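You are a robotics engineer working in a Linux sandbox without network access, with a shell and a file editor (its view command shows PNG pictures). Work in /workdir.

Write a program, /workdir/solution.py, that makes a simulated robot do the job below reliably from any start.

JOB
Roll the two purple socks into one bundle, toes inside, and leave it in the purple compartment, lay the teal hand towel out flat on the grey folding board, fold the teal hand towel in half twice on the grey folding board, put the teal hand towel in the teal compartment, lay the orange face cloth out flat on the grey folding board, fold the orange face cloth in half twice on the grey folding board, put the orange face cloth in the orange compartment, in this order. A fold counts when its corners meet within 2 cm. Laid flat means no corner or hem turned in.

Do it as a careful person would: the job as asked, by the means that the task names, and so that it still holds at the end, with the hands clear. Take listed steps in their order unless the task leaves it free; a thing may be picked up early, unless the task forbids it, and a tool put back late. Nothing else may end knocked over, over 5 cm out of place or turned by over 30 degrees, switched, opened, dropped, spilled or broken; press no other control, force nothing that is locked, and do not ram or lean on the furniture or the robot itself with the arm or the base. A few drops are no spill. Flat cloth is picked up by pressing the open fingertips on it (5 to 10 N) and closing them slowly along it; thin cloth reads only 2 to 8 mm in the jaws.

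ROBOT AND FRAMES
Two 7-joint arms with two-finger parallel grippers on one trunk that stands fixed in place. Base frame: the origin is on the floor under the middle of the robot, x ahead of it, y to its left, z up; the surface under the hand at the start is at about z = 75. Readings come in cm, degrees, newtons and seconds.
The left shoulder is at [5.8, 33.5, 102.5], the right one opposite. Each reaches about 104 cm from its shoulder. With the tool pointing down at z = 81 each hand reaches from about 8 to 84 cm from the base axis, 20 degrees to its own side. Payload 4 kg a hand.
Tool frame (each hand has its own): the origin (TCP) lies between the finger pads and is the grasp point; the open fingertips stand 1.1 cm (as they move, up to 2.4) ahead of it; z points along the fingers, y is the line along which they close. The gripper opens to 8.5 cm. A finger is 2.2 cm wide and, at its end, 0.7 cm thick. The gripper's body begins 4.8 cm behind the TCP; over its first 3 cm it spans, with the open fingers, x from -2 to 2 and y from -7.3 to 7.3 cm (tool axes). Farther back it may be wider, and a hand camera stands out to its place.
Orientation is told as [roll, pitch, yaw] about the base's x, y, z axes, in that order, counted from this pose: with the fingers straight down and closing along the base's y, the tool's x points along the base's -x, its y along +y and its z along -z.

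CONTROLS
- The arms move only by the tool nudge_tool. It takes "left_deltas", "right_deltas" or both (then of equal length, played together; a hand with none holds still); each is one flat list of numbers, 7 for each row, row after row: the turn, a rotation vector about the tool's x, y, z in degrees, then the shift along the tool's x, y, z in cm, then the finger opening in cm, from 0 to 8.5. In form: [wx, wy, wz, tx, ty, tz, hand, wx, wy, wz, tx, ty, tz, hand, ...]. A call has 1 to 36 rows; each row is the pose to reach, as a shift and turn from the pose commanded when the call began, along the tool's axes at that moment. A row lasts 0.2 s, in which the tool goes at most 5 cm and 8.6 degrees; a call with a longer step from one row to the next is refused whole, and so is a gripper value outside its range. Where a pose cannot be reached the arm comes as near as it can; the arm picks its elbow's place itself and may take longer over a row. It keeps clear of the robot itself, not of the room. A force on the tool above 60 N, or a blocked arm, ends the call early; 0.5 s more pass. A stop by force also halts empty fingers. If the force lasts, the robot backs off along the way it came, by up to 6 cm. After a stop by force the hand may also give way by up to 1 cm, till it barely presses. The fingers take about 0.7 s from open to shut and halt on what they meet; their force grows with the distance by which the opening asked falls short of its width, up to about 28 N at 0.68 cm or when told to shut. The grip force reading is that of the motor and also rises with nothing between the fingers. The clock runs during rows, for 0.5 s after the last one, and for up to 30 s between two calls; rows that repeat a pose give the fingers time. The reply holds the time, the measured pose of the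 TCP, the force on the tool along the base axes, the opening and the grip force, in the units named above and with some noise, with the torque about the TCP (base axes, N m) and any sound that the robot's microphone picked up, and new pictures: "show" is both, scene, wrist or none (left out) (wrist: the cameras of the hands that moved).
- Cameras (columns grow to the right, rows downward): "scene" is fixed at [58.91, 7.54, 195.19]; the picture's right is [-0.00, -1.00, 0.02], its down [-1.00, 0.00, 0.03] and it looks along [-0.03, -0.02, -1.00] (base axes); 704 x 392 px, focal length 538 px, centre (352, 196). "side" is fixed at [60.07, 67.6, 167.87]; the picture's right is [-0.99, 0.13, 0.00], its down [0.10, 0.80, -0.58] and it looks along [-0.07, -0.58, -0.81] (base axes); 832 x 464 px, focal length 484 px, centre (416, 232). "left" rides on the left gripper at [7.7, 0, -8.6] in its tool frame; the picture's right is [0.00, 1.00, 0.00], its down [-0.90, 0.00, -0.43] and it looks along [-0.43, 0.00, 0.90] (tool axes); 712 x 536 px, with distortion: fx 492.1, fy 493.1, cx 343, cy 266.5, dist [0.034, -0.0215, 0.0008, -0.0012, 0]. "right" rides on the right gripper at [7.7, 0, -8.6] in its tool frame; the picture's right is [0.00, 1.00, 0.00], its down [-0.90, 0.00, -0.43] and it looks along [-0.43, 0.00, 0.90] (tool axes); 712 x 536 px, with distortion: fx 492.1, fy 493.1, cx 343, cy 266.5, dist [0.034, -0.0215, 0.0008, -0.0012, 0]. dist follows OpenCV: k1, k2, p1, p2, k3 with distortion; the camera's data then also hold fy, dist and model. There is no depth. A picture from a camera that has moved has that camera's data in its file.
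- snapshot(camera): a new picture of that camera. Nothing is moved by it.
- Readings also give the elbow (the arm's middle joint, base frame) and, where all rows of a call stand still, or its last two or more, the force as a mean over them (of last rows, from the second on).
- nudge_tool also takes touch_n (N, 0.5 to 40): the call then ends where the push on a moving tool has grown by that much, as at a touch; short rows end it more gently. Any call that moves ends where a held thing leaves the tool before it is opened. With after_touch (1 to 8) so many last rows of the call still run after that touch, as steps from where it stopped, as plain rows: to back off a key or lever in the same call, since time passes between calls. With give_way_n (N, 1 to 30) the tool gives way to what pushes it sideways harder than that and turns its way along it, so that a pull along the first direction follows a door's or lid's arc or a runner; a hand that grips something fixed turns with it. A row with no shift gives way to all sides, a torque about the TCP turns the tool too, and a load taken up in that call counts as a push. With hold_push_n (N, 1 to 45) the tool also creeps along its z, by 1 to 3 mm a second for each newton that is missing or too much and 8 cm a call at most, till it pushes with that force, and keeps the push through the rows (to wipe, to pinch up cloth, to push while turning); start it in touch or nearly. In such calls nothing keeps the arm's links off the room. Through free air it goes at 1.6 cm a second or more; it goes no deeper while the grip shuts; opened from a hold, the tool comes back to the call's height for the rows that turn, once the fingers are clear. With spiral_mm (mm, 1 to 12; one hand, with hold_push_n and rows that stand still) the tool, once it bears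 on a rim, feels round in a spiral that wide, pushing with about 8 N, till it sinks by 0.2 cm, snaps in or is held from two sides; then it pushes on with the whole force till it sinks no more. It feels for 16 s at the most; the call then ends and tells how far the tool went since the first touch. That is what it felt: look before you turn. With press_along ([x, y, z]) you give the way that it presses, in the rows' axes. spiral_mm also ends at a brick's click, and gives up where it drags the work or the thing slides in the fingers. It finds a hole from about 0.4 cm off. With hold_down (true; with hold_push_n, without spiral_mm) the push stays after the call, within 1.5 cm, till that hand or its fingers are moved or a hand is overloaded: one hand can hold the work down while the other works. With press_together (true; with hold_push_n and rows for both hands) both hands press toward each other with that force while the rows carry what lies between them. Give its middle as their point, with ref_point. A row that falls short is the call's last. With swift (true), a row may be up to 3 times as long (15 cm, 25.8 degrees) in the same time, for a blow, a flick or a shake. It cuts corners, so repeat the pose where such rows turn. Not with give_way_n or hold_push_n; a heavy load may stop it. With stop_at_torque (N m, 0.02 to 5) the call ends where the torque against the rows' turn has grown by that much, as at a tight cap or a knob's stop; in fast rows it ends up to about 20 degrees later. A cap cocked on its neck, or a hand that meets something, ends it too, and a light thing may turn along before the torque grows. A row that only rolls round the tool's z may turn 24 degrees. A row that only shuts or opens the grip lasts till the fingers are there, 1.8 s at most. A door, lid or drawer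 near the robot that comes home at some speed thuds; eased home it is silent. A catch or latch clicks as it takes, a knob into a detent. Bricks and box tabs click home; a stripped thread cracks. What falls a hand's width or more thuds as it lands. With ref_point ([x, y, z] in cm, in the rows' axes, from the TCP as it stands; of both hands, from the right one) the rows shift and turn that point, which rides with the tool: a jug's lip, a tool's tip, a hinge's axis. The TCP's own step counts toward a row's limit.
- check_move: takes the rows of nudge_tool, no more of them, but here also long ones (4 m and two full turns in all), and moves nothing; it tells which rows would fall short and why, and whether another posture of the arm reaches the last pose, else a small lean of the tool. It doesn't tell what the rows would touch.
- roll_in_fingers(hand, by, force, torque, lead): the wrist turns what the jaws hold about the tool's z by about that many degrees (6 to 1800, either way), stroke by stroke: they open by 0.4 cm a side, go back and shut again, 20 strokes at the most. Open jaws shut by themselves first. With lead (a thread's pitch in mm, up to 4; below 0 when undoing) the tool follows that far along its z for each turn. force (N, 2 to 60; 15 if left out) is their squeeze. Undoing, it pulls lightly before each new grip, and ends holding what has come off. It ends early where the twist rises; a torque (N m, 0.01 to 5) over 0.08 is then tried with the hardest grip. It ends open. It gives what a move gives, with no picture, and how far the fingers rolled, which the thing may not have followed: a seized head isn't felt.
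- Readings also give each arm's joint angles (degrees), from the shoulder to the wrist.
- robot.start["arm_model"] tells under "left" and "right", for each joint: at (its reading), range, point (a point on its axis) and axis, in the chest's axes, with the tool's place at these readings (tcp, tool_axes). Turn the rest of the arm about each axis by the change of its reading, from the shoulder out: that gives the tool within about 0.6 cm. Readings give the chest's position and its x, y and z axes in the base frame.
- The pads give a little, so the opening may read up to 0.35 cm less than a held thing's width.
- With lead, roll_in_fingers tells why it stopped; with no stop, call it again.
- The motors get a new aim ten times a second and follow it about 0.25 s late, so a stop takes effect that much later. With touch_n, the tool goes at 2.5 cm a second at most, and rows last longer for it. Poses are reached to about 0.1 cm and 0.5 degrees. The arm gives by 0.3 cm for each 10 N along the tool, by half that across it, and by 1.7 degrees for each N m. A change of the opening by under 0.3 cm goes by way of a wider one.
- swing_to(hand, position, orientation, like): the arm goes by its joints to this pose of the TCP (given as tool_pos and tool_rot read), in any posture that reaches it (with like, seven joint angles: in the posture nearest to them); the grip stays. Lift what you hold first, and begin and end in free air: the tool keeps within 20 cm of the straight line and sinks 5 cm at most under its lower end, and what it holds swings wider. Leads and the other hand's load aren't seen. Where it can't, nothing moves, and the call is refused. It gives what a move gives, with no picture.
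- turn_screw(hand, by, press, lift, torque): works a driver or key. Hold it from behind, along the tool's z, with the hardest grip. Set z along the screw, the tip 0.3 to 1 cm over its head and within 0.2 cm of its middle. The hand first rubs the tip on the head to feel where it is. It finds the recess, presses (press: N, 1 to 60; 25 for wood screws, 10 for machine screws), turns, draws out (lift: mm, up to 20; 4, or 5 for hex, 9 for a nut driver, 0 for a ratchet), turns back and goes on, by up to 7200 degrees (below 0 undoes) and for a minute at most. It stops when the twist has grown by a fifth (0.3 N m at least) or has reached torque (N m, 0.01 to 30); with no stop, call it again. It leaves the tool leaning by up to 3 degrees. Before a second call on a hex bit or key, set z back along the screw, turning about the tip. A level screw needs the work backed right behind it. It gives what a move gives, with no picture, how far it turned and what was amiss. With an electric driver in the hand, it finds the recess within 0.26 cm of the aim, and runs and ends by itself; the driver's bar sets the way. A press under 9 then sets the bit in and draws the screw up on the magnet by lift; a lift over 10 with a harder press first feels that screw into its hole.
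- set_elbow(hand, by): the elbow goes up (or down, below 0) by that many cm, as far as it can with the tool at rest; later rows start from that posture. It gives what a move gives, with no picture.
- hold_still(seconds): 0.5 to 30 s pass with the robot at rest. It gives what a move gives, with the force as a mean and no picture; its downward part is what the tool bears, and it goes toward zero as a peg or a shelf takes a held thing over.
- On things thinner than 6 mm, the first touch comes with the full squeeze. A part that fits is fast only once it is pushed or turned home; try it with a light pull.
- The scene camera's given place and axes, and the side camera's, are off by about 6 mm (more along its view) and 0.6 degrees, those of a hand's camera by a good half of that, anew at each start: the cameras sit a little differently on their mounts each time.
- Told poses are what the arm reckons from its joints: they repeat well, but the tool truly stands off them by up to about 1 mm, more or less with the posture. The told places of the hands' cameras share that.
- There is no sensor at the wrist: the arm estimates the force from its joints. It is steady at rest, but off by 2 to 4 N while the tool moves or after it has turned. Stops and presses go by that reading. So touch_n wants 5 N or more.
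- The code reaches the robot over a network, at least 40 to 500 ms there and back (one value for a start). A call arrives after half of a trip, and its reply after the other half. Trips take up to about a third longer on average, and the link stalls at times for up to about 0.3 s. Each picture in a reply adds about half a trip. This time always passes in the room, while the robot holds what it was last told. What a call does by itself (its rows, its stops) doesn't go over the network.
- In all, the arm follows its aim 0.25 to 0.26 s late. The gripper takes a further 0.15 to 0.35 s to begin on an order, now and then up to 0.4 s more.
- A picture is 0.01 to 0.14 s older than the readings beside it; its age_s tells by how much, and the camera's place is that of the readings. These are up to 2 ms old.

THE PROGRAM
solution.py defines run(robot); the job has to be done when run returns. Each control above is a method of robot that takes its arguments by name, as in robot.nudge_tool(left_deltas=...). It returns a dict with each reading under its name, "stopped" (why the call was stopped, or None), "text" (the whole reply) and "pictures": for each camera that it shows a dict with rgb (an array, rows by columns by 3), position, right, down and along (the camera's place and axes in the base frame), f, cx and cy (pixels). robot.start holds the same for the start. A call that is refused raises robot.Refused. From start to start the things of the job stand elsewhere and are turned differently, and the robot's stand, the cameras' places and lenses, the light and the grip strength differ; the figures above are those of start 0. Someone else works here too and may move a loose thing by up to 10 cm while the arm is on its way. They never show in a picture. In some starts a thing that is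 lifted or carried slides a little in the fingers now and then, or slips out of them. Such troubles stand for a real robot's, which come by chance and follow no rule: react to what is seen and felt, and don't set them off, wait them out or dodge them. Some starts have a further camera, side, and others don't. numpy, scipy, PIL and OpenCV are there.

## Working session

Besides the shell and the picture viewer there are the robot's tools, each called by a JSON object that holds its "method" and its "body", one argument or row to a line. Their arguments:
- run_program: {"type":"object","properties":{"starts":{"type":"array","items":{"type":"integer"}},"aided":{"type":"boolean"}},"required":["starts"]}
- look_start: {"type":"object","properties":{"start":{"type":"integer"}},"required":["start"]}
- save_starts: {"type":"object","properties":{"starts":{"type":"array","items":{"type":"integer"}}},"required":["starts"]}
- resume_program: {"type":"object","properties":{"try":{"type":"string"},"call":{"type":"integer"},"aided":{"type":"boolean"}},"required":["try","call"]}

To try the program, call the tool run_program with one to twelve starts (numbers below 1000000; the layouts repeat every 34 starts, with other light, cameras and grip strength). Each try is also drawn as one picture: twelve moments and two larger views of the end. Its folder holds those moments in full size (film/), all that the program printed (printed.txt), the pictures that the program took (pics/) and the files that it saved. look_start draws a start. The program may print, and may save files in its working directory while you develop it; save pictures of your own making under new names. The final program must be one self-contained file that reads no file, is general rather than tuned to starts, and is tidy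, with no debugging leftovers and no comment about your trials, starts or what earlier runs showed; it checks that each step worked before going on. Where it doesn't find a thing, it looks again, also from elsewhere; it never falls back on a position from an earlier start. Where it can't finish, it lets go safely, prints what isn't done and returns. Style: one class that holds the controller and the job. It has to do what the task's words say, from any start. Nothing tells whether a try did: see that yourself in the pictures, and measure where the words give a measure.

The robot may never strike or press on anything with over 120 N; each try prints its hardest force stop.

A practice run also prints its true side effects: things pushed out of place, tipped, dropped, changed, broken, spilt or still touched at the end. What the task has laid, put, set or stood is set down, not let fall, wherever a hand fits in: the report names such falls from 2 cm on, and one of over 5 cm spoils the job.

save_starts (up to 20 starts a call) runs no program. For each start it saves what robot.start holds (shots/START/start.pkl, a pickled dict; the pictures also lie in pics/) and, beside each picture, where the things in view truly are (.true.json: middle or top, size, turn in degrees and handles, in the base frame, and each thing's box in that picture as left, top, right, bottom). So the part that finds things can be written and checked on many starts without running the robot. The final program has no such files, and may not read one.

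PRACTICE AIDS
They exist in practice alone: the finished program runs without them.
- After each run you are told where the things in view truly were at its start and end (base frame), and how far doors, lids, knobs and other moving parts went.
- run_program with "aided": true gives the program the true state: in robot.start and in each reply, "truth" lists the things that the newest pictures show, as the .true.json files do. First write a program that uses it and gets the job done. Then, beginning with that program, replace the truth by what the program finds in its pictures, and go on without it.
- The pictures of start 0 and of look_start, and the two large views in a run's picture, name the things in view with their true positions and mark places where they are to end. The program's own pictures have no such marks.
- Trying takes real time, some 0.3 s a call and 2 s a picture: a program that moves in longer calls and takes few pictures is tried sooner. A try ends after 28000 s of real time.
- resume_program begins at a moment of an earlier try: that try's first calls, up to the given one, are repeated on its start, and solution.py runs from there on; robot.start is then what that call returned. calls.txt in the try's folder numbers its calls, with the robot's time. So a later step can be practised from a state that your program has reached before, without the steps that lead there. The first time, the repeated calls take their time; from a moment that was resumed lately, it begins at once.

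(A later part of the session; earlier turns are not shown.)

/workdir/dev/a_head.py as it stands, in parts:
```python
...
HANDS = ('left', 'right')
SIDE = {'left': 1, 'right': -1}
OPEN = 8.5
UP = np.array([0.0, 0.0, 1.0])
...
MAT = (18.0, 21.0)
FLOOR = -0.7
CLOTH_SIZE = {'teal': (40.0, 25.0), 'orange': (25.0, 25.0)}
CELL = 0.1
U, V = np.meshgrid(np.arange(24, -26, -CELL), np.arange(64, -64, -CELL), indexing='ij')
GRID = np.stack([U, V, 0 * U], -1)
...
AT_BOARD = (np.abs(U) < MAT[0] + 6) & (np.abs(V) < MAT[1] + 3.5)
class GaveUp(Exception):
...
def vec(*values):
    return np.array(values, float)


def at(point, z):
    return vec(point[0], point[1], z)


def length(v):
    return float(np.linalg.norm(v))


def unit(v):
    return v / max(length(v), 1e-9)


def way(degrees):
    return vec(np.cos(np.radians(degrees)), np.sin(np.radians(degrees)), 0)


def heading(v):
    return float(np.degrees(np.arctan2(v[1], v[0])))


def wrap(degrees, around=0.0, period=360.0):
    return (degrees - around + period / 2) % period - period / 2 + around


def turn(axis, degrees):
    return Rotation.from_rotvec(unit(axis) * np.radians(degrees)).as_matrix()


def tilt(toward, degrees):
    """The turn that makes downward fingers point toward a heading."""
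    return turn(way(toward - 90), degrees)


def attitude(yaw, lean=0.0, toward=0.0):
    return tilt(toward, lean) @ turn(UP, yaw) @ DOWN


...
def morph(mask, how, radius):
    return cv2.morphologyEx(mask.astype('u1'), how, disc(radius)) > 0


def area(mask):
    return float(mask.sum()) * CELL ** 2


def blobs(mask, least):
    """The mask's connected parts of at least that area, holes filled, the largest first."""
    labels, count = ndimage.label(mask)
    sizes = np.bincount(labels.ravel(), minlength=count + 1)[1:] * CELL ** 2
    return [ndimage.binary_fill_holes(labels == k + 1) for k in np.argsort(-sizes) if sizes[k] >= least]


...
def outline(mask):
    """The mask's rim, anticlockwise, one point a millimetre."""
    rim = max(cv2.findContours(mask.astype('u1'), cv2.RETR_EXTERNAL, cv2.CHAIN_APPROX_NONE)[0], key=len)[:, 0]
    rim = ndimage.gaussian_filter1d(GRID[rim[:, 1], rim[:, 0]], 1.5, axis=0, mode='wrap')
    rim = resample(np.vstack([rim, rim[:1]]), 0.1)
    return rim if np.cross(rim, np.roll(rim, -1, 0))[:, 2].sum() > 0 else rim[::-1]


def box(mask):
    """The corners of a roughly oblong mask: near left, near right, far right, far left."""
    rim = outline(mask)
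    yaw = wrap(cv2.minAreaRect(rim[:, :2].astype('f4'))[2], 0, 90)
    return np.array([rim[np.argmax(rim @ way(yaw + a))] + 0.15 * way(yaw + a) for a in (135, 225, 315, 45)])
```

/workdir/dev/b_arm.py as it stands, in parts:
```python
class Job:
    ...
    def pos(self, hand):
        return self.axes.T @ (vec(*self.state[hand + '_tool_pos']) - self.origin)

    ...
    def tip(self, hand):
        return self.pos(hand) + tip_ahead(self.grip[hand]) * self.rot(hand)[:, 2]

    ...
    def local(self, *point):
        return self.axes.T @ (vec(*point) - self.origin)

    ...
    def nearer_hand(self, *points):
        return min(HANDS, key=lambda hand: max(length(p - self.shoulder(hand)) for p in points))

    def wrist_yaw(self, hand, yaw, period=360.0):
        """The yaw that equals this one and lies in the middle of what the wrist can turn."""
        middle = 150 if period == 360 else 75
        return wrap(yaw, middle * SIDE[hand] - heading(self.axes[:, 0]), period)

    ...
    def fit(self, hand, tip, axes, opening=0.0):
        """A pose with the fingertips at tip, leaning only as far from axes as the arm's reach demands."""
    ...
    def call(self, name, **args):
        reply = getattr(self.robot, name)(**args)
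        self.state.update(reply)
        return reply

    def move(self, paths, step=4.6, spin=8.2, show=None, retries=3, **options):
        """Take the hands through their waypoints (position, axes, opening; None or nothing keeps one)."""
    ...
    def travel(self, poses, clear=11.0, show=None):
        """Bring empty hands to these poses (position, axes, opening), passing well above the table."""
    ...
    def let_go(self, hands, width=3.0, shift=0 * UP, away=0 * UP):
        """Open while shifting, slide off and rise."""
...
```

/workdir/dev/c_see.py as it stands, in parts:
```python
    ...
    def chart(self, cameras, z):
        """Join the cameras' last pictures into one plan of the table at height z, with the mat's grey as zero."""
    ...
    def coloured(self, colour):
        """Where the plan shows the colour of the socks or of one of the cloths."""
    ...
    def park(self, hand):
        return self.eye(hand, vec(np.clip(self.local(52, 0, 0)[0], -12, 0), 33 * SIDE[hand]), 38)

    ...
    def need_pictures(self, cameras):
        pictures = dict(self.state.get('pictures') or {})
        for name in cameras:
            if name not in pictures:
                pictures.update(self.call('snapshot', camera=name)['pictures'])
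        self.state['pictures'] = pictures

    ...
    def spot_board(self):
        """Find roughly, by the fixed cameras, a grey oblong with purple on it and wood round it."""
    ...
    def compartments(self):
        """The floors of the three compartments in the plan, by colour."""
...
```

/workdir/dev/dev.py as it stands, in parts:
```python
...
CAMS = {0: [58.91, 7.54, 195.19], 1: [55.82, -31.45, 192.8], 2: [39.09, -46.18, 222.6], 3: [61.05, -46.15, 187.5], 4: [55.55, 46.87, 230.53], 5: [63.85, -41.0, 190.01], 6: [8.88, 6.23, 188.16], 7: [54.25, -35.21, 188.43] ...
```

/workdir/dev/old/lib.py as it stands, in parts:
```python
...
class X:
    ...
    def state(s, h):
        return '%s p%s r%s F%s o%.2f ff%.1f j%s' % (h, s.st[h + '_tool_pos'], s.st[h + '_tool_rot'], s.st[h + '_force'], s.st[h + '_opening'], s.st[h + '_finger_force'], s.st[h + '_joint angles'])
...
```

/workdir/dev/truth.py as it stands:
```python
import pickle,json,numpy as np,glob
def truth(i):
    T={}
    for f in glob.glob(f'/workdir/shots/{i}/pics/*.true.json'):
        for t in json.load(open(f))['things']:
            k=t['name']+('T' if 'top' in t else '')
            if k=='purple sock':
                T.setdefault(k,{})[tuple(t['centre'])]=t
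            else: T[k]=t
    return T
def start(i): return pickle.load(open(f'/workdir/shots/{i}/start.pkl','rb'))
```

```bash
cd /workdir/dev && python3 - <<'E'
s=open('b_arm.py').read()
s=s.replace("        self.state.update(reply)\n","        self.state.update(reply, pictures=reply.get('pictures') or {})\n")
open('b_arm.py','w').write(s)
E
cat > d_socks.py <<'E'
    # Socks

    @staticmethod
    def sock_ends(mask):
        """The toe and the cuff of a sock: for each the middle of the end and the direction into the sock."""
        points, ends = GRID[mask][::3], []
        end = points.mean(0)
        for _ in range(2):
            end = points[np.argmax(np.linalg.norm(points - end, axis=1))]
            near = points[np.linalg.norm(points - end, axis=1) < 17]
            inward = unit(near.mean(0) - end)
            for _ in range(5):
                depth = (near - end) @ inward
                first, second = (near[np.abs(depth - k) < 1.5].mean(0) for k in (6, 12))
                inward = unit(second - first)
            depth = (near - first) @ inward
            ends.append((np.sum(depth < depth.min() + 2), first + depth.min() * inward, inward))
        return [end[1:] for end in sorted(ends, key=lambda end: end[0])]

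    def stack_socks(self):
        """Lay the farther sock on the nearer one; gives the toe end and the heading of the foot."""
        for _ in range(5):
            self.look(0.3)
            purple = self.coloured('purple')
            socks = blobs(purple & AT_BOARD, 120)
            if not socks:
                continue
            if len(socks) == 1:
                toe, _ = self.sock_ends(socks[0])
                return toe[0], heading(toe[1])
            lower, upper = sorted(socks[:2], key=lambda mask: U[mask].mean())
            carry = GRID[lower].mean(0) - GRID[upper].mean(0)
            moves = []
            for source, goal, depth in zip(self.sock_ends(upper), self.sock_ends(lower), (5.5, 2.5)):
                aside = 2.6 * np.sign(np.cross(source[1], carry)[2])
                places = [end + depth * inward + aside * np.cross(UP, inward) for end, inward in (source, goal)]
                moves.append((*places, heading(source[1]), wrap(heading(goal[1]) - heading(source[1]))))
            moves = dict(zip(HANDS, sorted(moves, key=lambda m: -m[0][1])))
            grips = {h: (at(source, 0.3), attitude(self.wrist_yaw(h, along + 90, 180)), 2.5, 0 * UP)
                     for h, (source, _, along, _) in moves.items()}
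            if self.pinch(grips, ('purple', purple)):
                paths = {}
                for h, (_, goal, _, twist) in moves.items():
                    axes = turn(UP, twist) @ grips[h][1]
                    paths[h] = [(self.pos(h) + 4 * UP,), self.fit(h, at(goal, 4.2), axes), self.fit(h, at(goal, 1.0), axes)]
                self.move(paths, step=2.5)
            self.let_go(HANDS)
        raise GaveUp('the socks could not be laid on each other')

    def roll_socks(self, rear, course):
        """Turn the toe end over and over toward the cuffs; gives the bundle's place and the heading of the last turn."""
        hand = 'left' if way(course)[1] > 0 else 'right'
        anchor, turns = vec(np.clip(self.local(56, 0, 0)[0], -9, -4), -6 * SIDE[hand], 0), 0
        for _ in range(14):
            def square(course, lean=0.0):
                return attitude(course + 90 * SIDE[hand], lean, course + 180)

            view = at(rear + 4 * way(course) + 1.5 * way(course + 90 * SIDE[hand]), 15)
            self.travel({h: (*self.fit(h, view, square(course)), OPEN) if h == hand else self.park(h) for h in HANDS}, show='wrist')
            self.need_pictures([hand])
            self.chart([hand], 0.8)
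            socks = blobs(self.coloured('purple') & AT_BOARD, 20)
            if not socks:
                self.look(0.8)
                socks = blobs(self.coloured('purple') & AT_BOARD, 20)
                if not socks:
                    break
            points, ahead, across = GRID[socks[0]], way(course), way(course + 90)
            near = points[np.linalg.norm(points - rear, axis=1) < 6 + max(6, np.linalg.norm(points - rear, axis=1).min())] - rear
            depth = near @ ahead
            rear = rear + np.percentile(depth, 1) * ahead + (near[depth < np.percentile(depth, 1) + 3] @ across).mean() * across
            reach, width = 4.5 + 0.5 * turns, min(4.5 + 0.4 * turns, 7.5)
            hinge = rear + reach * ahead
            onward = (np.abs(np.linalg.norm(points - hinge, axis=1) - 7) < 1) & ((points - hinge) @ ahead > 2)
            if np.percentile((points - rear) @ ahead, 99) < reach + 4:
                return points.mean(0), course
            bend = np.clip(wrap(heading(points[onward].mean(0) - hinge) - course), -25, 25) if onward.sum() > 100 else 0.0
            if not self.pinch({hand: (rear + (width / 2 - 1) * ahead, square(course), width, 0 * UP)}, push=6):
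                self.let_go([hand])
                continue
            back = -np.clip((hinge - anchor) @ ahead, 0, reach) * ahead if abs(course) < 80 else 0 * UP
            held, hinge, onto = self.tip(hand) + back, hinge + back, way(course + bend)
            self.move({hand: [(self.pos(hand) + back + 1.2 * UP,),
                              self.fit(hand, at(0.6 * held + 0.4 * hinge, 0.6 * reach), square(course)),
                              self.fit(hand, at(hinge + 0.5 * onto, reach - 0.5), square(course + bend / 2, 8)),
                              self.fit(hand, at(hinge + (reach - 2) * onto, 0.5 + 0.3 * turns), square(course + bend, 15)), ()]}, step=2)
            self.let_go([hand], self.state[hand + '_opening'] + 2, 0.25 * UP, 3 * onto)
            rear, course, turns = hinge, course + bend, turns + 1
        raise GaveUp('the socks could not be rolled up')

    def stow_socks(self, place, course):
        """Carry the bundle to its compartment and set it down on its loose end."""
        goal = self.bins['purple'].mean(0)
        for _ in range(4):
            hand = self.nearer_hand(place, goal)
            self.look_at(hand, place, 2.0, 32)
            purple = self.coloured('purple')
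            parts = blobs(purple & AT_BOARD, 20)
            if not parts:
                continue
            place = GRID[parts[0]].mean(0)
            yaw = self.wrist_yaw(hand, course + 90, 180)
            if not self.pinch({hand: (at(place, 0.3), attitude(yaw), OPEN, 0 * UP)}, push=5):
                self.let_go([hand], OPEN)
                continue
            twist = wrap(heading(-goal) - course, 0, 180)
            twist = wrap(90 - course, 0, 180)
            axes, trail = attitude(yaw + twist), way(course + twist)
            self.move({hand: [(self.pos(hand) + 8 * UP,), self.fit(hand, at(goal + 4 * trail, 8), axes),
                              self.fit(hand, at(goal + 2.5 * trail, 3.5), axes), self.fit(hand, at(goal, FLOOR + 0.4), axes), ()]}, step=3)
            self.let_go([hand], 7.0)
            self.look_at(hand, goal + vec(0, 4 * SIDE[hand], 0), 0.5, 30)
            return
        raise GaveUp('the sock bundle could not be put in its compartment')

E
cat > e_cloth.py <<'E'
    # Cloths

    def cloth(self, colour):
        """The mask of the cloth where it lies on the board, or None."""
        parts = blobs(self.coloured(colour) & AT_BOARD, 40)
        return parts[0] if parts else None

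    @staticmethod
    def corners(rim):
        """The pointed places of an outline, each with its edges' directions and how much it looks like a cloth's own corner."""
        count, found = len(rim), []
        ahead, behind = np.roll(rim, -22, 0) - rim, np.roll(rim, 22, 0) - rim
        angles = np.degrees(np.arctan2(np.cross(ahead, behind)[:, 2], (ahead * behind).sum(1))) % 360
        for i in np.flatnonzero((angles == ndimage.minimum_filter1d(angles, 31, mode='wrap')) & (angles < 140)):
            edges = [unit(rim[(i + s * 32) % count] - rim[(i + s * 8) % count]) for s in (1, -1)]
            opening = np.degrees(np.arccos(np.clip(edges[0] @ edges[1], -1, 1)))
            near = [rim[(i + s * 5) % count] - rim[i] for s in (1, -1)]
            point = np.degrees(np.arccos(np.clip(unit(near[0]) @ unit(near[1]), -1, 1)))
            found.append({'index': i, 'place': rim[i], 'edges': edges, 'inward': unit(edges[0] + edges[1]),
                          'merit': np.exp(-((opening - 88) / 22) ** 2) * np.exp(-(max(point - 105, 0) / 25) ** 2)})
        return found

    def fetch(self, colour):
        """Lift the cloth out of the tray by a corner and trail it onto the board."""
        for attempt in range(5):
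            place = self.find_heap(colour)
            if place is None:
                continue
            hand = self.nearer_hand(place)
            self.look_at(hand, place + vec(0, 6 * SIDE[hand], 0), 0.5, 34)
            shown = self.coloured(colour)
            parts = [m for m in blobs(shown, 40) if length(GRID[m].mean(0) - place) < 15]
            if not parts:
                continue
            points = GRID[morph(parts[0], cv2.MORPH_ERODE, 2.6 + 0.5 * attempt)]
            if not len(points):
                continue
            spot = points[np.argmax(points @ way(heading(-at(np.sign(points.mean(0)), 0))))]
            if self.pinch({hand: (at(spot, FLOOR + 0.6), attitude(90 * SIDE[hand]), 4.0, 0 * UP)}, (colour, shown)):
                self.trail(hand, colour)
                return
            self.let_go([hand])
        raise GaveUp(f'the {colour} cloth could not be picked up')

    def find_heap(self, colour):
        """Roughly where a cloth lies away from the board and the compartments."""
        sorter = np.mean(list(self.bins.values()), (0, 1))
        elsewhere = np.linalg.norm(GRID - sorter, axis=-1) > 27
        hand = self.nearer_hand(-sorter)
        self.look_at(hand, vec(0, 41 * SIDE[hand], 0), 0.5, 40)
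        parts = blobs(self.coloured(colour) & elsewhere, 40)
        return GRID[parts[0]].mean(0) if parts else None

    def trail(self, hand, colour):
        """Let the cloth hang from one hand, then lay it across the board, low end first."""
        hang, side, u = np.hypot(*CLOTH_SIZE[colour]) - 5, SIDE[hand], self.middle[0]
        axes, start = attitude(90 * side, 20, -90 * side), self.tip(hand)
        end = min(hang / 2 - 2, 17.0)
        path = [at(start, 18), vec(u, start[1], hang), vec(u, (end - hang + 5) * side, hang + 1)]
        laying = [vec(u, (end - hang + 7) * side, hang - 6), vec(u, (end - 6) * side, 7), vec(u, end * side, 1.2)]
        self.move({hand: [self.fit(hand, p, axes) for p in path] + [(), ()] + [self.fit(hand, p, axes) for p in laying]})
        self.let_go([hand], 4.0)

    def pick_pair(self, colour, mask):
        """Two places by which to hang the cloth: the ends of a free edge if one shows, else the best two corners."""
        rim = outline(mask)
        corners = [c for c in self.corners(rim) if abs(c['place'][0]) < MAT[0] + 2.5]
        best, sizes = (0.0, None), CLOTH_SIZE[colour]
        for one in corners:
            for other in corners:
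                chord = other['place'] - one['place']
                span, along = length(chord), unit(chord)
                if span < 19:
                    continue
                score = 1 + one['merit'] + other['merit'] + span / 100
                arc = np.roll(rim, -one['index'], 0)[:(other['index'] - one['index']) % len(rim)]
                bulge = np.abs(np.cross(arc - one['place'], along)[:, 2]).max()
                size = min(sizes, key=lambda s: abs(span - s + 0.7))
                edge = -4 < span - size < 1.5 and bulge < 2.5
                if edge:
                    score += (1.5 if size == sizes[0] else 0.7) * min(one['merit'], other['merit']) ** 0.5 - 0.1 * bulge
                    score += 0.15 * along[1] ** 2 - 0.15 * along[1]
                if score > best[0]:
                    best = score, (one, other, edge)
        return best[1]

    def edge_grip(self, hand, point, inward, yaw, way_of, sideways=None):
        """A grip with one finger off the cloth's edge at point and the other on the cloth."""
        depth, spare, cant, drift = (way_of[k] for k in ('depth', 'spare', 'cant', 'drift'))
        axes = tilt(heading(inward), cant) @ attitude(yaw, 0 if sideways is None else 12, 0 if sideways is None else heading(sideways))
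        return at(point + (depth - spare) / 2 * inward, 0.25), axes, depth + spare, drift * (depth + spare) / 2 * inward

    def spread(self, colour, mask):
        """Hang the cloth taut between both hands and lay it down like a curtain."""
        pair = self.pick_pair(colour, mask)
        if pair is None:
            return False
        one, other, edge = pair
        long, short = CLOTH_SIZE[colour]
        inward = np.cross(UP, unit(other['place'] - one['place']))
        held = dict(zip(HANDS, sorted((one, other), key=lambda c: -c['place'][1])))
        line = heading(held['left']['place'] - held['right']['place'])
        way_of, grips = self.P['lay'], {}
        for h, corner in held.items():
            yaw, along = line - 90 + 90 * SIDE[h], -SIDE[h] * way(line)
            if edge and area(mask) > 0.56 * long * short:
                grips[h] = self.edge_grip(h, corner['place'] + 1.5 * along, inward, yaw, way_of, along)
            else:
                grips[h] = at(corner['place'] + 3.2 * corner['inward'], 0.5), attitude(yaw, 12, heading(along)), 4.0, 0 * UP
        if not self.pinch(grips, (colour, self.coloured(colour))):
            self.let_go(HANDS)
            return False

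        def between(centre, line, span):
            return {h: self.fit(h, centre + SIDE[h] * span / 2 * way(line), attitude(line - 90 + 90 * SIDE[h], 15, line + 90 + 90 * SIDE[h]))
                    for h in HANDS}

        def carry(*stations, **options):
            poses = [between(*station) for station in stations]
            return self.move({h: [pose[h] for pose in poses] + [()] for h in HANDS}, **options)

        centre, span = (self.tip('left') + self.tip('right')) / 2, max(length(self.tip('left') - self.tip('right')) - 1.5, 17)
        v = np.clip(self.middle[1], long / 2 - 20, 20 - long / 2)
        high = vec(self.middle[0] + 4, v, short + 5)
        carry((at(centre, 8), line, span), ((at(centre, 8) + high) / 2, (line + 90) / 2, span), (high, 90, span))
        most = np.hypot(long, short)
        self.move({h: [(self.pos(h) + vec(0, SIDE[h] * (most - span) / 2, 0),)] for h in HANDS}, step=0.5, touch_n=5, retries=0)
        span = min(length(self.tip('left') - self.tip('right')) - 1.0, 40)
        self.note('span', span)
        if span < short < long:
            course, line, depth, end = 270, 0, long - 3, vec(self.middle[0], -long / 2 + 3, 0)
            carry((vec(self.middle[0], 6, depth), 45, span))
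        else:
            course, line, depth, end = 180, 90, short - 3, vec(self.middle[0] - short / 2 + 3, v, 0)
        back = -way(course)
        profile = ((depth + 2, depth + 6), (depth + 1.5, depth + 2), (10, 9), (2.5, 2.8), (0, way_of['height']))
        carry(*[(end + s * back + z * UP, line, span) for s, z in profile], step=3)
        self.let_go(HANDS, 3.5, -1.75 * way_of['shift'] * back, -way_of['sweep'] * back)
        return True

    def lies_flat(self, colour, mask):
        """Whether the cloth shows whole, square to the board with its long side across, and all on the board."""
        long, short = CLOTH_SIZE[colour]
        corners = box(mask)
        sides = np.linalg.norm(corners - np.roll(corners, -1, 0), axis=1)
        self.note('sides', sides, area(mask), corners[:, :2].ravel())
        return (area(mask) > 0.94 * long * short and np.abs(sides - (long, short, long, short)).max() < 1.8
                and abs(wrap(heading(corners[0] - corners[1]) - 90)) < 15
                and (np.abs(corners[:, :2]) < np.add(MAT, 1.2)).all())

    def flatten(self, colour):
        """Spread the cloth until it lies flat; gives its corners."""
        for _ in range(9):
            self.look(0.5)
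            mask = self.cloth(colour)
            if mask is None:
                self.fetch(colour)
            elif self.lies_flat(colour, mask):
                return box(mask)
            elif self.pick_pair(colour, mask) is None:
                self.shake_out(colour, mask)
            else:
                self.spread(colour, mask)
        raise GaveUp(f'the {colour} cloth could not be laid flat')

    def shake_out(self, colour, mask):
        """Lift the cloth by one corner and trail it anew."""
        corner = max(self.corners(outline(mask)), key=lambda c: c['merit'] + 0.02 * c['place'][1])
        spot = corner['place'] + 3.6 * corner['inward']
        hand = self.nearer_hand(spot, 0 * UP)
        other = HANDS[hand == 'left']
        self.travel({other: self.park(other)})
        if self.pinch({hand: (at(spot, 0.6), attitude(90 * SIDE[hand]), 4.0, 0 * UP)}):
            self.trail(hand, colour)
        else:
            self.let_go([hand])

    def turn_over(self, grips, goals, way_of):
        """Carry the held edges in an arc to their goals and let them lie down."""
        paths = {}
        for h, goal in goals.items():
            start = at(self.tip(h), 0)
            course = unit(goal - start)
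            rise = length(goal - start) / 2
            axes = tilt(heading(course), -way_of['cant']) @ grips[h][1]
            paths[h] = [self.fit(h, start + f * (goal - start) + (z * rise + f * way_of['height']) * UP, axes)
                        for f, z in ((0.08, 0.3), (0.3, 0.72), (0.55, 0.82), (0.8, 0.52), (0.95, 0.16), (1, 0))] + [()]
        self.move(paths, step=2.5, show='wrist')
        self.note('put')
        self.let_go(list(goals), way_of['open'], way_of['open'] / 2 * way_of['shift'] * course, way_of['sweep'] * course)

    def fold_first(self, colour, corners):
        """Bring the two far corners onto the near ones."""
        way_of, grips, goals = self.P['first'], {}, {}
        for h, (far, near, far_other, near_other) in zip(HANDS, (corners[[3, 0, 2, 1]], corners[[2, 1, 3, 0]])):
            inward, along = unit(near - far), unit(far_other - far)
            grips[h] = self.edge_grip(h, far + 1.5 * along, inward, wrap(heading(inward) - 180) + 90 * SIDE[h], way_of, along)
            goals[h] = near + 1.5 * unit(near_other - near) - (way_of['depth'] + way_of['short']) * inward
        if not self.pinch(grips, (colour, self.coloured(colour))):
            self.let_go(HANDS)
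            return False
        self.note('pinched')
        self.turn_over(grips, goals, way_of)
        return True

    def fold_second(self, colour, corners):
        """Bring the right end of the halved cloth onto its left end."""
        way_of = self.P['second']
        start = corners[1] + way_of['aside'] * unit(corners[2] - corners[1])
        goal = corners[0] + way_of['aside'] * unit(corners[3] - corners[0])
        inward = unit(goal - start)
        hand = self.nearer_hand(start, goal + vec(0, 8, 0))
        other = HANDS[hand == 'left']
        grips = {hand: self.edge_grip(hand, start, inward, self.wrist_yaw(hand, heading(inward) + 90, 180), way_of)}
        shown = self.coloured(colour)
        self.travel({other: self.park(other)})
        if not self.pinch(grips, (colour, shown)):
            self.let_go([hand])
            return False
        self.note('pinched')
        self.turn_over(grips, {hand: goal - (way_of['depth'] + way_of['short']) * inward}, way_of)
        return True

    def stow_cloth(self, colour, corners):
        """Take the folded cloth by its spine, which holds all layers, and lay it in its compartment."""
        way_of = self.P['stow']
        spine, free = corners[1:3].mean(0), corners[[0, 3]].mean(0)
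        inward, size = unit(free - spine), length(free - spine)
        goal = self.bins[colour].mean(0)
        hand = self.nearer_hand(spine, goal)
        other = HANDS[hand == 'left']
        yaw = self.wrist_yaw(hand, heading(inward) + 90, 180)
        shown = self.coloured(colour)
        self.travel({other: self.park(other)})
        if not self.pinch({hand: self.edge_grip(hand, spine, inward, yaw, way_of)}, (colour, shown)):
            self.let_go([hand])
            return False
        self.note('pinched')
        back, hang, start = vec(0, 1, 0), size - 2, at(self.tip(hand), 0)
        axes = attitude(yaw + wrap(90 - heading(inward)), way_of['lean'], 90)
        end = goal - (size / 2 - way_of['short']) * back
        lifting = [start + 0.15 * hang * inward + 0.5 * hang * UP, start + 0.6 * hang * inward + (hang + 4) * UP]
        laying = [end + s * back + (z + FLOOR) * UP for s, z in
                  ((hang + 1, hang + 5), (hang - 1, hang), (hang / 2, hang / 2 + 1), (1.5, 3.0), (0, way_of['height']))]
        self.move({hand: [self.fit(hand, p, axes) for p in lifting + laying[:1]] + [(), ()]}, step=3, show='wrist')
        self.note('hanging')
        self.move({hand: [self.fit(hand, p, axes) for p in laying[1:]] + [()]}, step=2, show='wrist')
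        self.note('put')
        self.let_go([hand], 4.0, 0.7 * back)
        self.look_at(hand, goal + vec(0, 7 * SIDE[hand], 0), 0.5, 34)
        return True

E
cat > dev.py.new <<'E'

import time, json, traceback
NAMES = {'teal': 'teal hand towel', 'orange': 'orange face cloth', 'purple': 'purple sock'}
class Dev(Job):
    def __init__(s, robot):
        s.t0 = time.time(); s.f = open('log.txt', 'w'); s.j = open('data.jsonl', 'w'); s.k = 0; s.n = 0; s.tr = {}; s.what = 'purple'; s.fresh = False; s.stage = ''
        super().__init__(robot)
        s.keep(robot.start)
    def keep(s, r):
        new = {}
        for t in r.get('truth') or []:
            new.setdefault(t['name'] + ('T' if 'top' in t else ''), []).append(t)
        s.tr.update(new)
    def L(s, p): return (np.array(p, float) - s.origin) @ s.axes
    def true(s): return [dict(c=np.round(s.L(t['own_corners']), 2).tolist(), open=t['lies_open'], top=round(t['top_z'] - s.origin[2], 2)) for t in s.tr.get(NAMES[s.what], [])]
    def log(s, *a):
        with np.printoptions(precision=1, suppress=True, linewidth=250):
            print('[%5.1f %4d #%d]' % (s.state['clock'], time.time() - s.t0, s.n), *a, file=s.f, flush=True)
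    def record(s, tag, **kw):
        T = s.true(); print(json.dumps(dict(tag=tag, stage=s.stage, what=s.what, k=s.k, n=s.n, true=T, P=getattr(s, 'P', None), **kw), default=lambda x: np.asarray(x).tolist()), file=s.j, flush=True)
        for t in T: s.log('TRUE', tag, 'd%d' % s.k, np.round(t['c'], 1).tolist(), 'open', t['open'], 'top %.1f' % t['top'])
    def note(s, tag, *a):
        s.log('NOTE', tag, *a)
        if tag in ('put', 'pinched', 'hanging'):
            for c, p in s.state['pictures'].items(): s.save(s.stage + tag + '_' + c, p['rgb'])
            s.record(tag, tips={h: s.tip(h) for h in HANDS}, opening={h: s.state[h + '_opening'] for h in HANDS})
    def call(s, name, **args):
        r = super().call(name, **args); s.n += 1; s.keep(r)
        hs = [h for h in HANDS if h + '_deltas' in args or args.get('hand') == h]
        o = [' .', name[:5], ','.join(k for k in args if not k.endswith('deltas'))]
        for h in hs:
            o += [len(args.get(h + '_deltas', [])) // 7, h[0], s.pos(h), 'F', np.round(r[h + '_force']).astype(int), 'o%.2f' % r[h + '_opening'], 'j', ','.join('%d' % j for j in r[h + '_joint angles'])]
        s.log(*o)
        for l in r['text'].split('\n'):
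            if l and not l.startswith(('left_', 'right_', 'clock', 'chest', 'left joints', 'right joints', 'taken')): s.log('   !', l[:170])
        return r
    def save(s, tag, rgb, ext='jpg'):
        s.k += 1; cv2.imwrite('d%03d_%s.%s' % (s.k, tag, ext), np.ascontiguousarray(rgb[:, :, ::-1]))
    def save_plan(s, tag, v=0):
        j = int(np.clip((64 - v - 27) / CELL, 0, 1280 - 540))
        s.save(s.stage + tag, (np.clip(np.exp(s.plan) * 128, 1, 255) * s.seen[..., None]).astype('u1')[:, j:j + 540], 'png'); s.record(tag, col=j)
    def look(s, *a, **k): super().look(*a, **k); s.save_plan('look')
    def look_at(s, hand, target, *a, **k): super().look_at(hand, target, *a, **k); s.save_plan('at', target[1])
    def moved(s, *a):
        m = super().moved(*a)
        if m: s.log('MOVED'); s.save_plan('moved', s.tip(a[0][0])[1])
        return m
    def pinch(s, *a, **k):
        ok = super().pinch(*a, **k)
        if not ok:
            s.log('PINCH FAILED')
            for c, p in s.state['pictures'].items(): s.save('failed_' + c, p['rgb'])
        return ok
    def pick_pair(s, colour, mask):
        p = super().pick_pair(colour, mask)
        if p: s.log('pair', p[0]['place'][:2], '%.2f' % p[0]['merit'], p[1]['place'][:2], '%.2f' % p[1]['merit'], p[2])
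        return p
    def survey(s):
        super().survey()
        b = s.tr.get('grey folding boardT', [None])[0]
        s.log('SURVEY score %.2f' % s.spot_score, 'fit', np.round(s.fitted.x, 2).tolist(), 'rms %.3f' % np.sqrt(np.mean(s.fitted.fun[12:] ** 2)), len(s.fitted.fun))
        if b: s.log('BOARD ERR', np.round(s.L(b['top']), 2).tolist(), round(wrap(b['yaw'] + 90 - heading(s.axes[:, 0])), 2))
    def find_sorter(s):
        super().find_sorter()
        for c, k in s.bins.items(): s.log('BIN', c, k.mean(0)[:2], k[:, :2].ravel())
    def clear(s):
        s.pinch({'left': (vec(1, 8, .3), attitude(0), 4, 0 * UP), 'right': (vec(4, -12, .3), attitude(0), 4, 0 * UP)})
        s.move({'left': [(vec(-4, 14, 30), attitude(20, 10, 0)), (vec(-4, 66, 30), attitude(60, 20, 45)), (None, None, 5), (), ()], 'right': [(vec(-6, -18, 26), attitude(0, 10, 0)), (vec(-12, -70, 26), attitude(-30)), (None, None, 5), (), ()]})
def which(robot):
    p = robot.start['pictures']['scene']['position']
    return min(CAMS, key=lambda k: np.linalg.norm(np.array(CAMS[k]) - p))
E
grep '^CAMS' dev.py >> dev.py.new; mv dev.py old/dev_old.py; mv dev.py.new dev.py
cat > e5.py <<'E'

def draw(rng):
    c = lambda *a: a[rng.integers(len(a))]
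    def one(): return dict(depth=c(2.4, 3.1), spare=0.8, cant=c(0, 5), drift=c(1, 1, .4), height=c(.8, 1.6), shift=c(0, 1), sweep=c(0, 2), open=3.5, short=0.0)
    lay = one(); lay['height'] -= .3
    return dict(lay=lay, first=one(),
                second=dict(depth=c(3.2, 4.4), spare=1.0, cant=c(0, 9), drift=c(1, .4), height=c(1.6, 2.6), shift=c(0, 1), sweep=c(0, 2), open=4.5, short=0.0, aside=c(4.0, 5.8)),
                stow=dict(depth=c(2.5, 3.8), spare=1.0, cant=c(0, 12), drift=c(0, .5), height=c(.6, 1.5), lean=c(0, 20), short=2.0))
def cycle(s, colour, rng, times, limit):
    s.what = colour; s.P = draw(rng); s.stage = 'fetch'; s.fetch(colour)
    for i in range(times):
        s.stage = 'flat'; K = s.flatten(colour); s.log('P', s.P)
        s.stage = 'f1'
        if s.fold_first(colour, K):
            s.look(0.9); K = box(s.cloth(colour)); s.log('box', K[:, :2].ravel()); s.stage = 'f2'
            if s.fold_second(colour, K):
                s.look(1.2); K = box(s.cloth(colour)); s.log('box', K[:, :2].ravel())
                if i == times - 1 or s.state['clock'] > limit:
                    s.stage = 'stow'; s.stow_cloth(colour, K); return
        s.P = draw(rng)
def run(robot):
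    s = Dev(robot); k = which(robot); rng = np.random.default_rng(k + 500)
    try:
        s.survey(); s.find_sorter()
        if k in (1, 19, 23):
            s.stage = 'socks'; s.stow_socks(*s.roll_socks(*s.stack_socks())); cycle(s, 'teal' if k != 23 else 'orange', rng, 1, 0)
        else:
            s.clear(); cycle(s, 'teal' if k in (5, 7, 8, 10, 18) else 'orange', rng, 3, 260)
    except Exception: s.log(traceback.format_exc())
E
cat > build.sh <<'E'
#!/bin/bash
cd /workdir/dev; cat a_head.py b_arm.py c_see.py d_socks.py e_cloth.py $( [ -f f_job.py ] && echo f_job.py ) dev.py $1 > ../solution.py
E
chmod +x build.sh; ./build.sh e5.py
cat > t_spot.py <<'E'
import sys,os; sys.path.insert(0,'/workdir/dev'); sys.path.insert(0,'/workdir')
os.makedirs('/tmp/t',exist_ok=True); os.chdir('/tmp/t')
from truth import *; import solution as S, time
class R: pass
for i in range(40):
  o=[]
  for side in (1,0):
    r=R(); r.start=start(i)
    if not side: del r.start['pictures']['side']
    j=S.Job(r); t=time.time(); ok=j.spot_board(); b=truth(i)['grey folding boardT']
    o+=[ok,round(j.spot_score,2),np.round(j.origin-b['top'],1)[:2],round(S.wrap(b['yaw']+90-S.heading(j.axes[:,0])))]
  j.chart(['scene'],S.FLOOR); f=j.compartments()
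  print(i,*o,{c:[k.mean(0)[:2].round().tolist() for k in v] for c,v in f.items()})
E
time python3 t_spot.py
```

```text
0 True 1.29 [-0.5  0.2] 0 True 1.28 [-0.5 -0.3] 0 {'purple': [[-9.0, -50.0]], 'teal': [[8.0, -41.0]], 'orange': [[-9.0, -34.0]]}
1 True 1.08 [0.  0.2] 0 True 1.03 [1.  0.7] 0 {'purple': [[-10.0, -49.0]], 'teal': [[8.0, -41.0]], 'orange': [[-9.0, -33.0]]}
2 True 1.14 [ 0.  -0.8] 0 True 1.4 [ 0.  -0.8] 0 {'purple': [[-10.0, -49.0]], 'teal': [[8.0, -40.0]], 'orange': [[-10.0, -33.0]]}
3 True 1.19 [-0.5 -0.3] 0 True 1.33 [-0.5 -0.3] 0 {'purple': [[-10.0, -49.0]], 'teal': [[7.0, -41.0]], 'orange': [[-10.0, -33.0]]}
4 True 1.1 [ 0.3 -0.1] -1 True 1.06 [ 0.3 -0.6] -1 {'purple': [[-10.0, -49.0]], 'teal': [[8.0, -41.0]], 'orange': [[-10.0, -33.0]]}
5 True 1.05 [ 0.5 -0.3] 2 True 1.32 [ 1.5 -0.8] 0 {'purple': [[-10.0, -48.0]], 'teal': [[8.0, -40.0]], 'orange': [[-10.0, -32.0]]}
6 True 1.01 [0.  0.2] 0 True 1.17 [0.5 0.2] 0 {'purple': [[-9.0, -50.0]], 'teal': [[7.0, -41.0]], 'orange': [[-9.0, -34.0]]}
7 True 1.03 [1.  0.7] 0 True 1.17 [1.5 0.2] 0 {'purple': [[-10.0, -49.0]], 'teal': [[8.0, -41.0]], 'orange': [[-10.0, -33.0]]}
8 True 1.03 [0.9 0.3] -1 True 1.08 [0.9 1.3] -1 {'purple': [[-10.0, -50.0]], 'teal': [[7.0, -41.0]], 'orange': [[-10.0, -34.0]]}
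9 True 0.99 [ 0.  -0.3] 0 True 1.1 [1.5 0.7] 0 {'purple': [[-10.0, -49.0]], 'teal': [[7.0, -41.0]], 'orange': [[-10.0, -33.0]]}
10 True 1.14 [ 0.  -0.3] 0 True 1.34 [ 0.  -0.8] 0 {'purple': [[-10.0, -49.0]], 'teal': [[8.0, -41.0]], 'orange': [[-10.0, -33.0]]}
11 True 0.84 [-1.7  1. ] -3 True 1.19 [-2.2  0. ] -1 {'purple': [[-9.0, -49.0]], 'teal': [[8.0, -40.0]], 'orange': [[-9.0, -33.0]]}
12 True 1.22 [-0.5  0.2] 0 True 1.36 [-1.   0.2] 0 {'purple': [[-10.0, -49.0]], 'teal': [[8.0, -41.0]], 'orange': [[-9.0, -34.0]]}
13 True 1.14 [0.  0.7] 0 True 1.28 [ 0.5 -0.3] 0 {'purple': [[-10.0, -49.0]], 'teal': [[7.0, -41.0]], 'orange': [[-10.0, -34.0]]}
14 True 0.97 [0.  0.2] 0 True 1.01 [-0.5  0.2] 0 {'purple': [[-10.0, -50.0]], 'teal': [[8.0, -41.0]], 'orange': [[-10.0, -34.0]]}
15 True 1.05 [0.  0.2] 0 True 1.24 [ 1.  -0.3] 0 {'purple': [[-10.0, -49.0]], 'teal': [[8.0, -40.0]], 'orange': [[-9.0, -33.0]]}
16 True 1.16 [-0.5 -0.8] 0 True 1.36 [-0.5 -1.3] 0 {'purple': [[-10.0, -49.0]], 'teal': [[7.0, -41.0]], 'orange': [[-10.0, -34.0]]}
17 True 1.06 [ 0.2 -0.5] 1 True 1.07 [0.2 0.5] 1 {'purple': [[-10.0, -49.0]], 'teal': [[8.0, -41.0]], 'orange': [[-10.0, -33.0]]}
18 True 1.02 [-1.  -0.3] 0 True 1.25 [-1.5 -0.8] 0 {'purple': [[-10.0, -49.0]], 'teal': [[8.0, -40.0]], 'orange': [[-10.0, -33.0]]}
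19 True 1.16 [-1.  -0.8] 0 True 1.32 [ 0.  -1.3] 0 {'purple': [[-9.0, -49.0]], 'teal': [[8.0, -40.0]], 'orange': [[-10.0, -34.0]]}
20 True 1.27 [0.  0.7] 0 True 1.21 [-0.5  0.7] 0 {'purple': [[-10.0, -50.0]], 'teal': [[8.0, -41.0]], 'orange': [[-10.0, -34.0]]}
21 True 1.15 [ 1.5 -0.8] 0 True 1.18 [ 2.  -0.3] 0 {'purple': [[-10.0, -50.0]], 'teal': [[7.0, -41.0]], 'orange': [[-10.0, -34.0]]}
22 True 1.08 [ 0.  -0.3] 0 True 1.28 [ 0.  -0.3] 0 {'purple': [[-10.0, -49.0]], 'teal': [[8.0, -41.0]], 'orange': [[-10.0, -34.0]]}
23 True 1.06 [-1.  -0.3] 0 True 1.11 [-1.5  0.7] 0 {'purple': [[-9.0, -49.0]], 'teal': [[8.0, -41.0]], 'orange': [[-9.0, -33.0]]}
24 True 1.04 [-1.  -0.3] 0 True 1.01 [-1.5 -0.3] 0 {'purple': [[-9.0, -50.0]], 'teal': [[8.0, -41.0]], 'orange': [[-10.0, -34.0]]}
25 True 1.01 [-1.  -0.3] 0 True 1.12 [-1.5 -0.3] 0 {'purple': [[-10.0, -49.0]], 'teal': [[8.0, -40.0]], 'orange': [[-9.0, -33.0]]}
26 True 1.2 [ 0.  -0.3] 0 True 1.35 [0.  1.2] 0 {'purple': [[-10.0, -49.0]], 'teal': [[8.0, -41.0]], 'orange': [[-10.0, -33.0]]}
27 True 0.97 [-2.  -0.3] 0 True 1.29 [-2.   0.2] 0 {'purple': [[-11.0, -51.0]], 'teal': [[7.0, -42.0]], 'orange': [[-11.0, -35.0]]}
28 True 1.16 [-0.3  0. ] 1 True 1.17 [-0.3  0. ] 1 {'purple': [[-10.0, -49.0]], 'teal': [[8.0, -41.0]], 'orange': [[-10.0, -33.0]]}
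29 True 1.2 [ 0.  -0.3] 0 True 1.28 [ 0.  -0.3] 0 {'purple': [[-10.0, -49.0]], 'teal': [[8.0, -40.0]], 'orange': [[-10.0, -33.0]]}
30 True 1.12 [-1.   0.2] 0 True 1.13 [-1.   0.2] 0 {'purple': [[-10.0, -48.0]], 'teal': [[8.0, -40.0]], 'orange': [[-10.0, -33.0]]}
31 True 1.12 [0.  0.7] 0 True 1.12 [-0.5  1.2] 0 {'purple': [[-9.0, -49.0]], 'teal': [[8.0, -40.0]], 'orange': [[-9.0, -33.0]]}
32 True 0.96 [ 0.5 -0.3] -2 True 1.23 [ 2.  -0.3] 0 {'purple': [[-11.0, -50.0]], 'teal': [[7.0, -41.0]], 'orange': [[-11.0, -33.0]]}
33 True 1.25 [0.  0.2] 0 True 1.29 [0.  0.2] 0 {'purple': [[-9.0, -50.0]], 'teal': [[8.0, -41.0]], 'orange': [[-9.0, -34.0]]}
34 True 1.31 [-0.5  0.7] 0 True 1.37 [-0.5  0.7] 0 {'purple': [[-9.0, -49.0]], 'teal': [[8.0, -40.0]], 'orange': [[-10.0, -33.0]]}
35 True 1.2 [-0.5  0.7] 0 True 1.31 [-0.5  0.7] 0 {'purple': [[-9.0, -49.0]], 'teal': [[8.0, -40.0]], 'orange': [[-9.0, -33.0]]}
36 True 1.14 [ 0.  -0.3] 0 True 1.18 [ 0.5 -0.3] 0 {'purple': [[-10.0, -50.0]], 'teal': [[8.0, -41.0]], 'orange': [[-10.0, -35.0]]}
37 True 0.91 [1.  0.2] 0 True 1.13 [2.  0.7] 0 {'purple': [[-10.0, -49.0]], 'teal': [[7.0, -41.0]], 'orange': [[-10.0, -33.0]]}
38 True 1.17 [-0.7  0.9] 1 True 1.16 [-0.7  0.9] 1 {'purple': [[-9.0, -49.0]], 'teal': [[8.0, -41.0]], 'orange': [[-10.0, -34.0]]}
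39 True 1.19 [-0.5 -0.8] 0 True 1.32 [-0.5 -1.3] 0 {'purple': [[-10.0, -49.0]], 'teal': [[8.0, -40.0]], 'orange': [[-10.0, -32.0]]}
real	1m54.490s
user	1m51.243s
sys	0m3.936s
```

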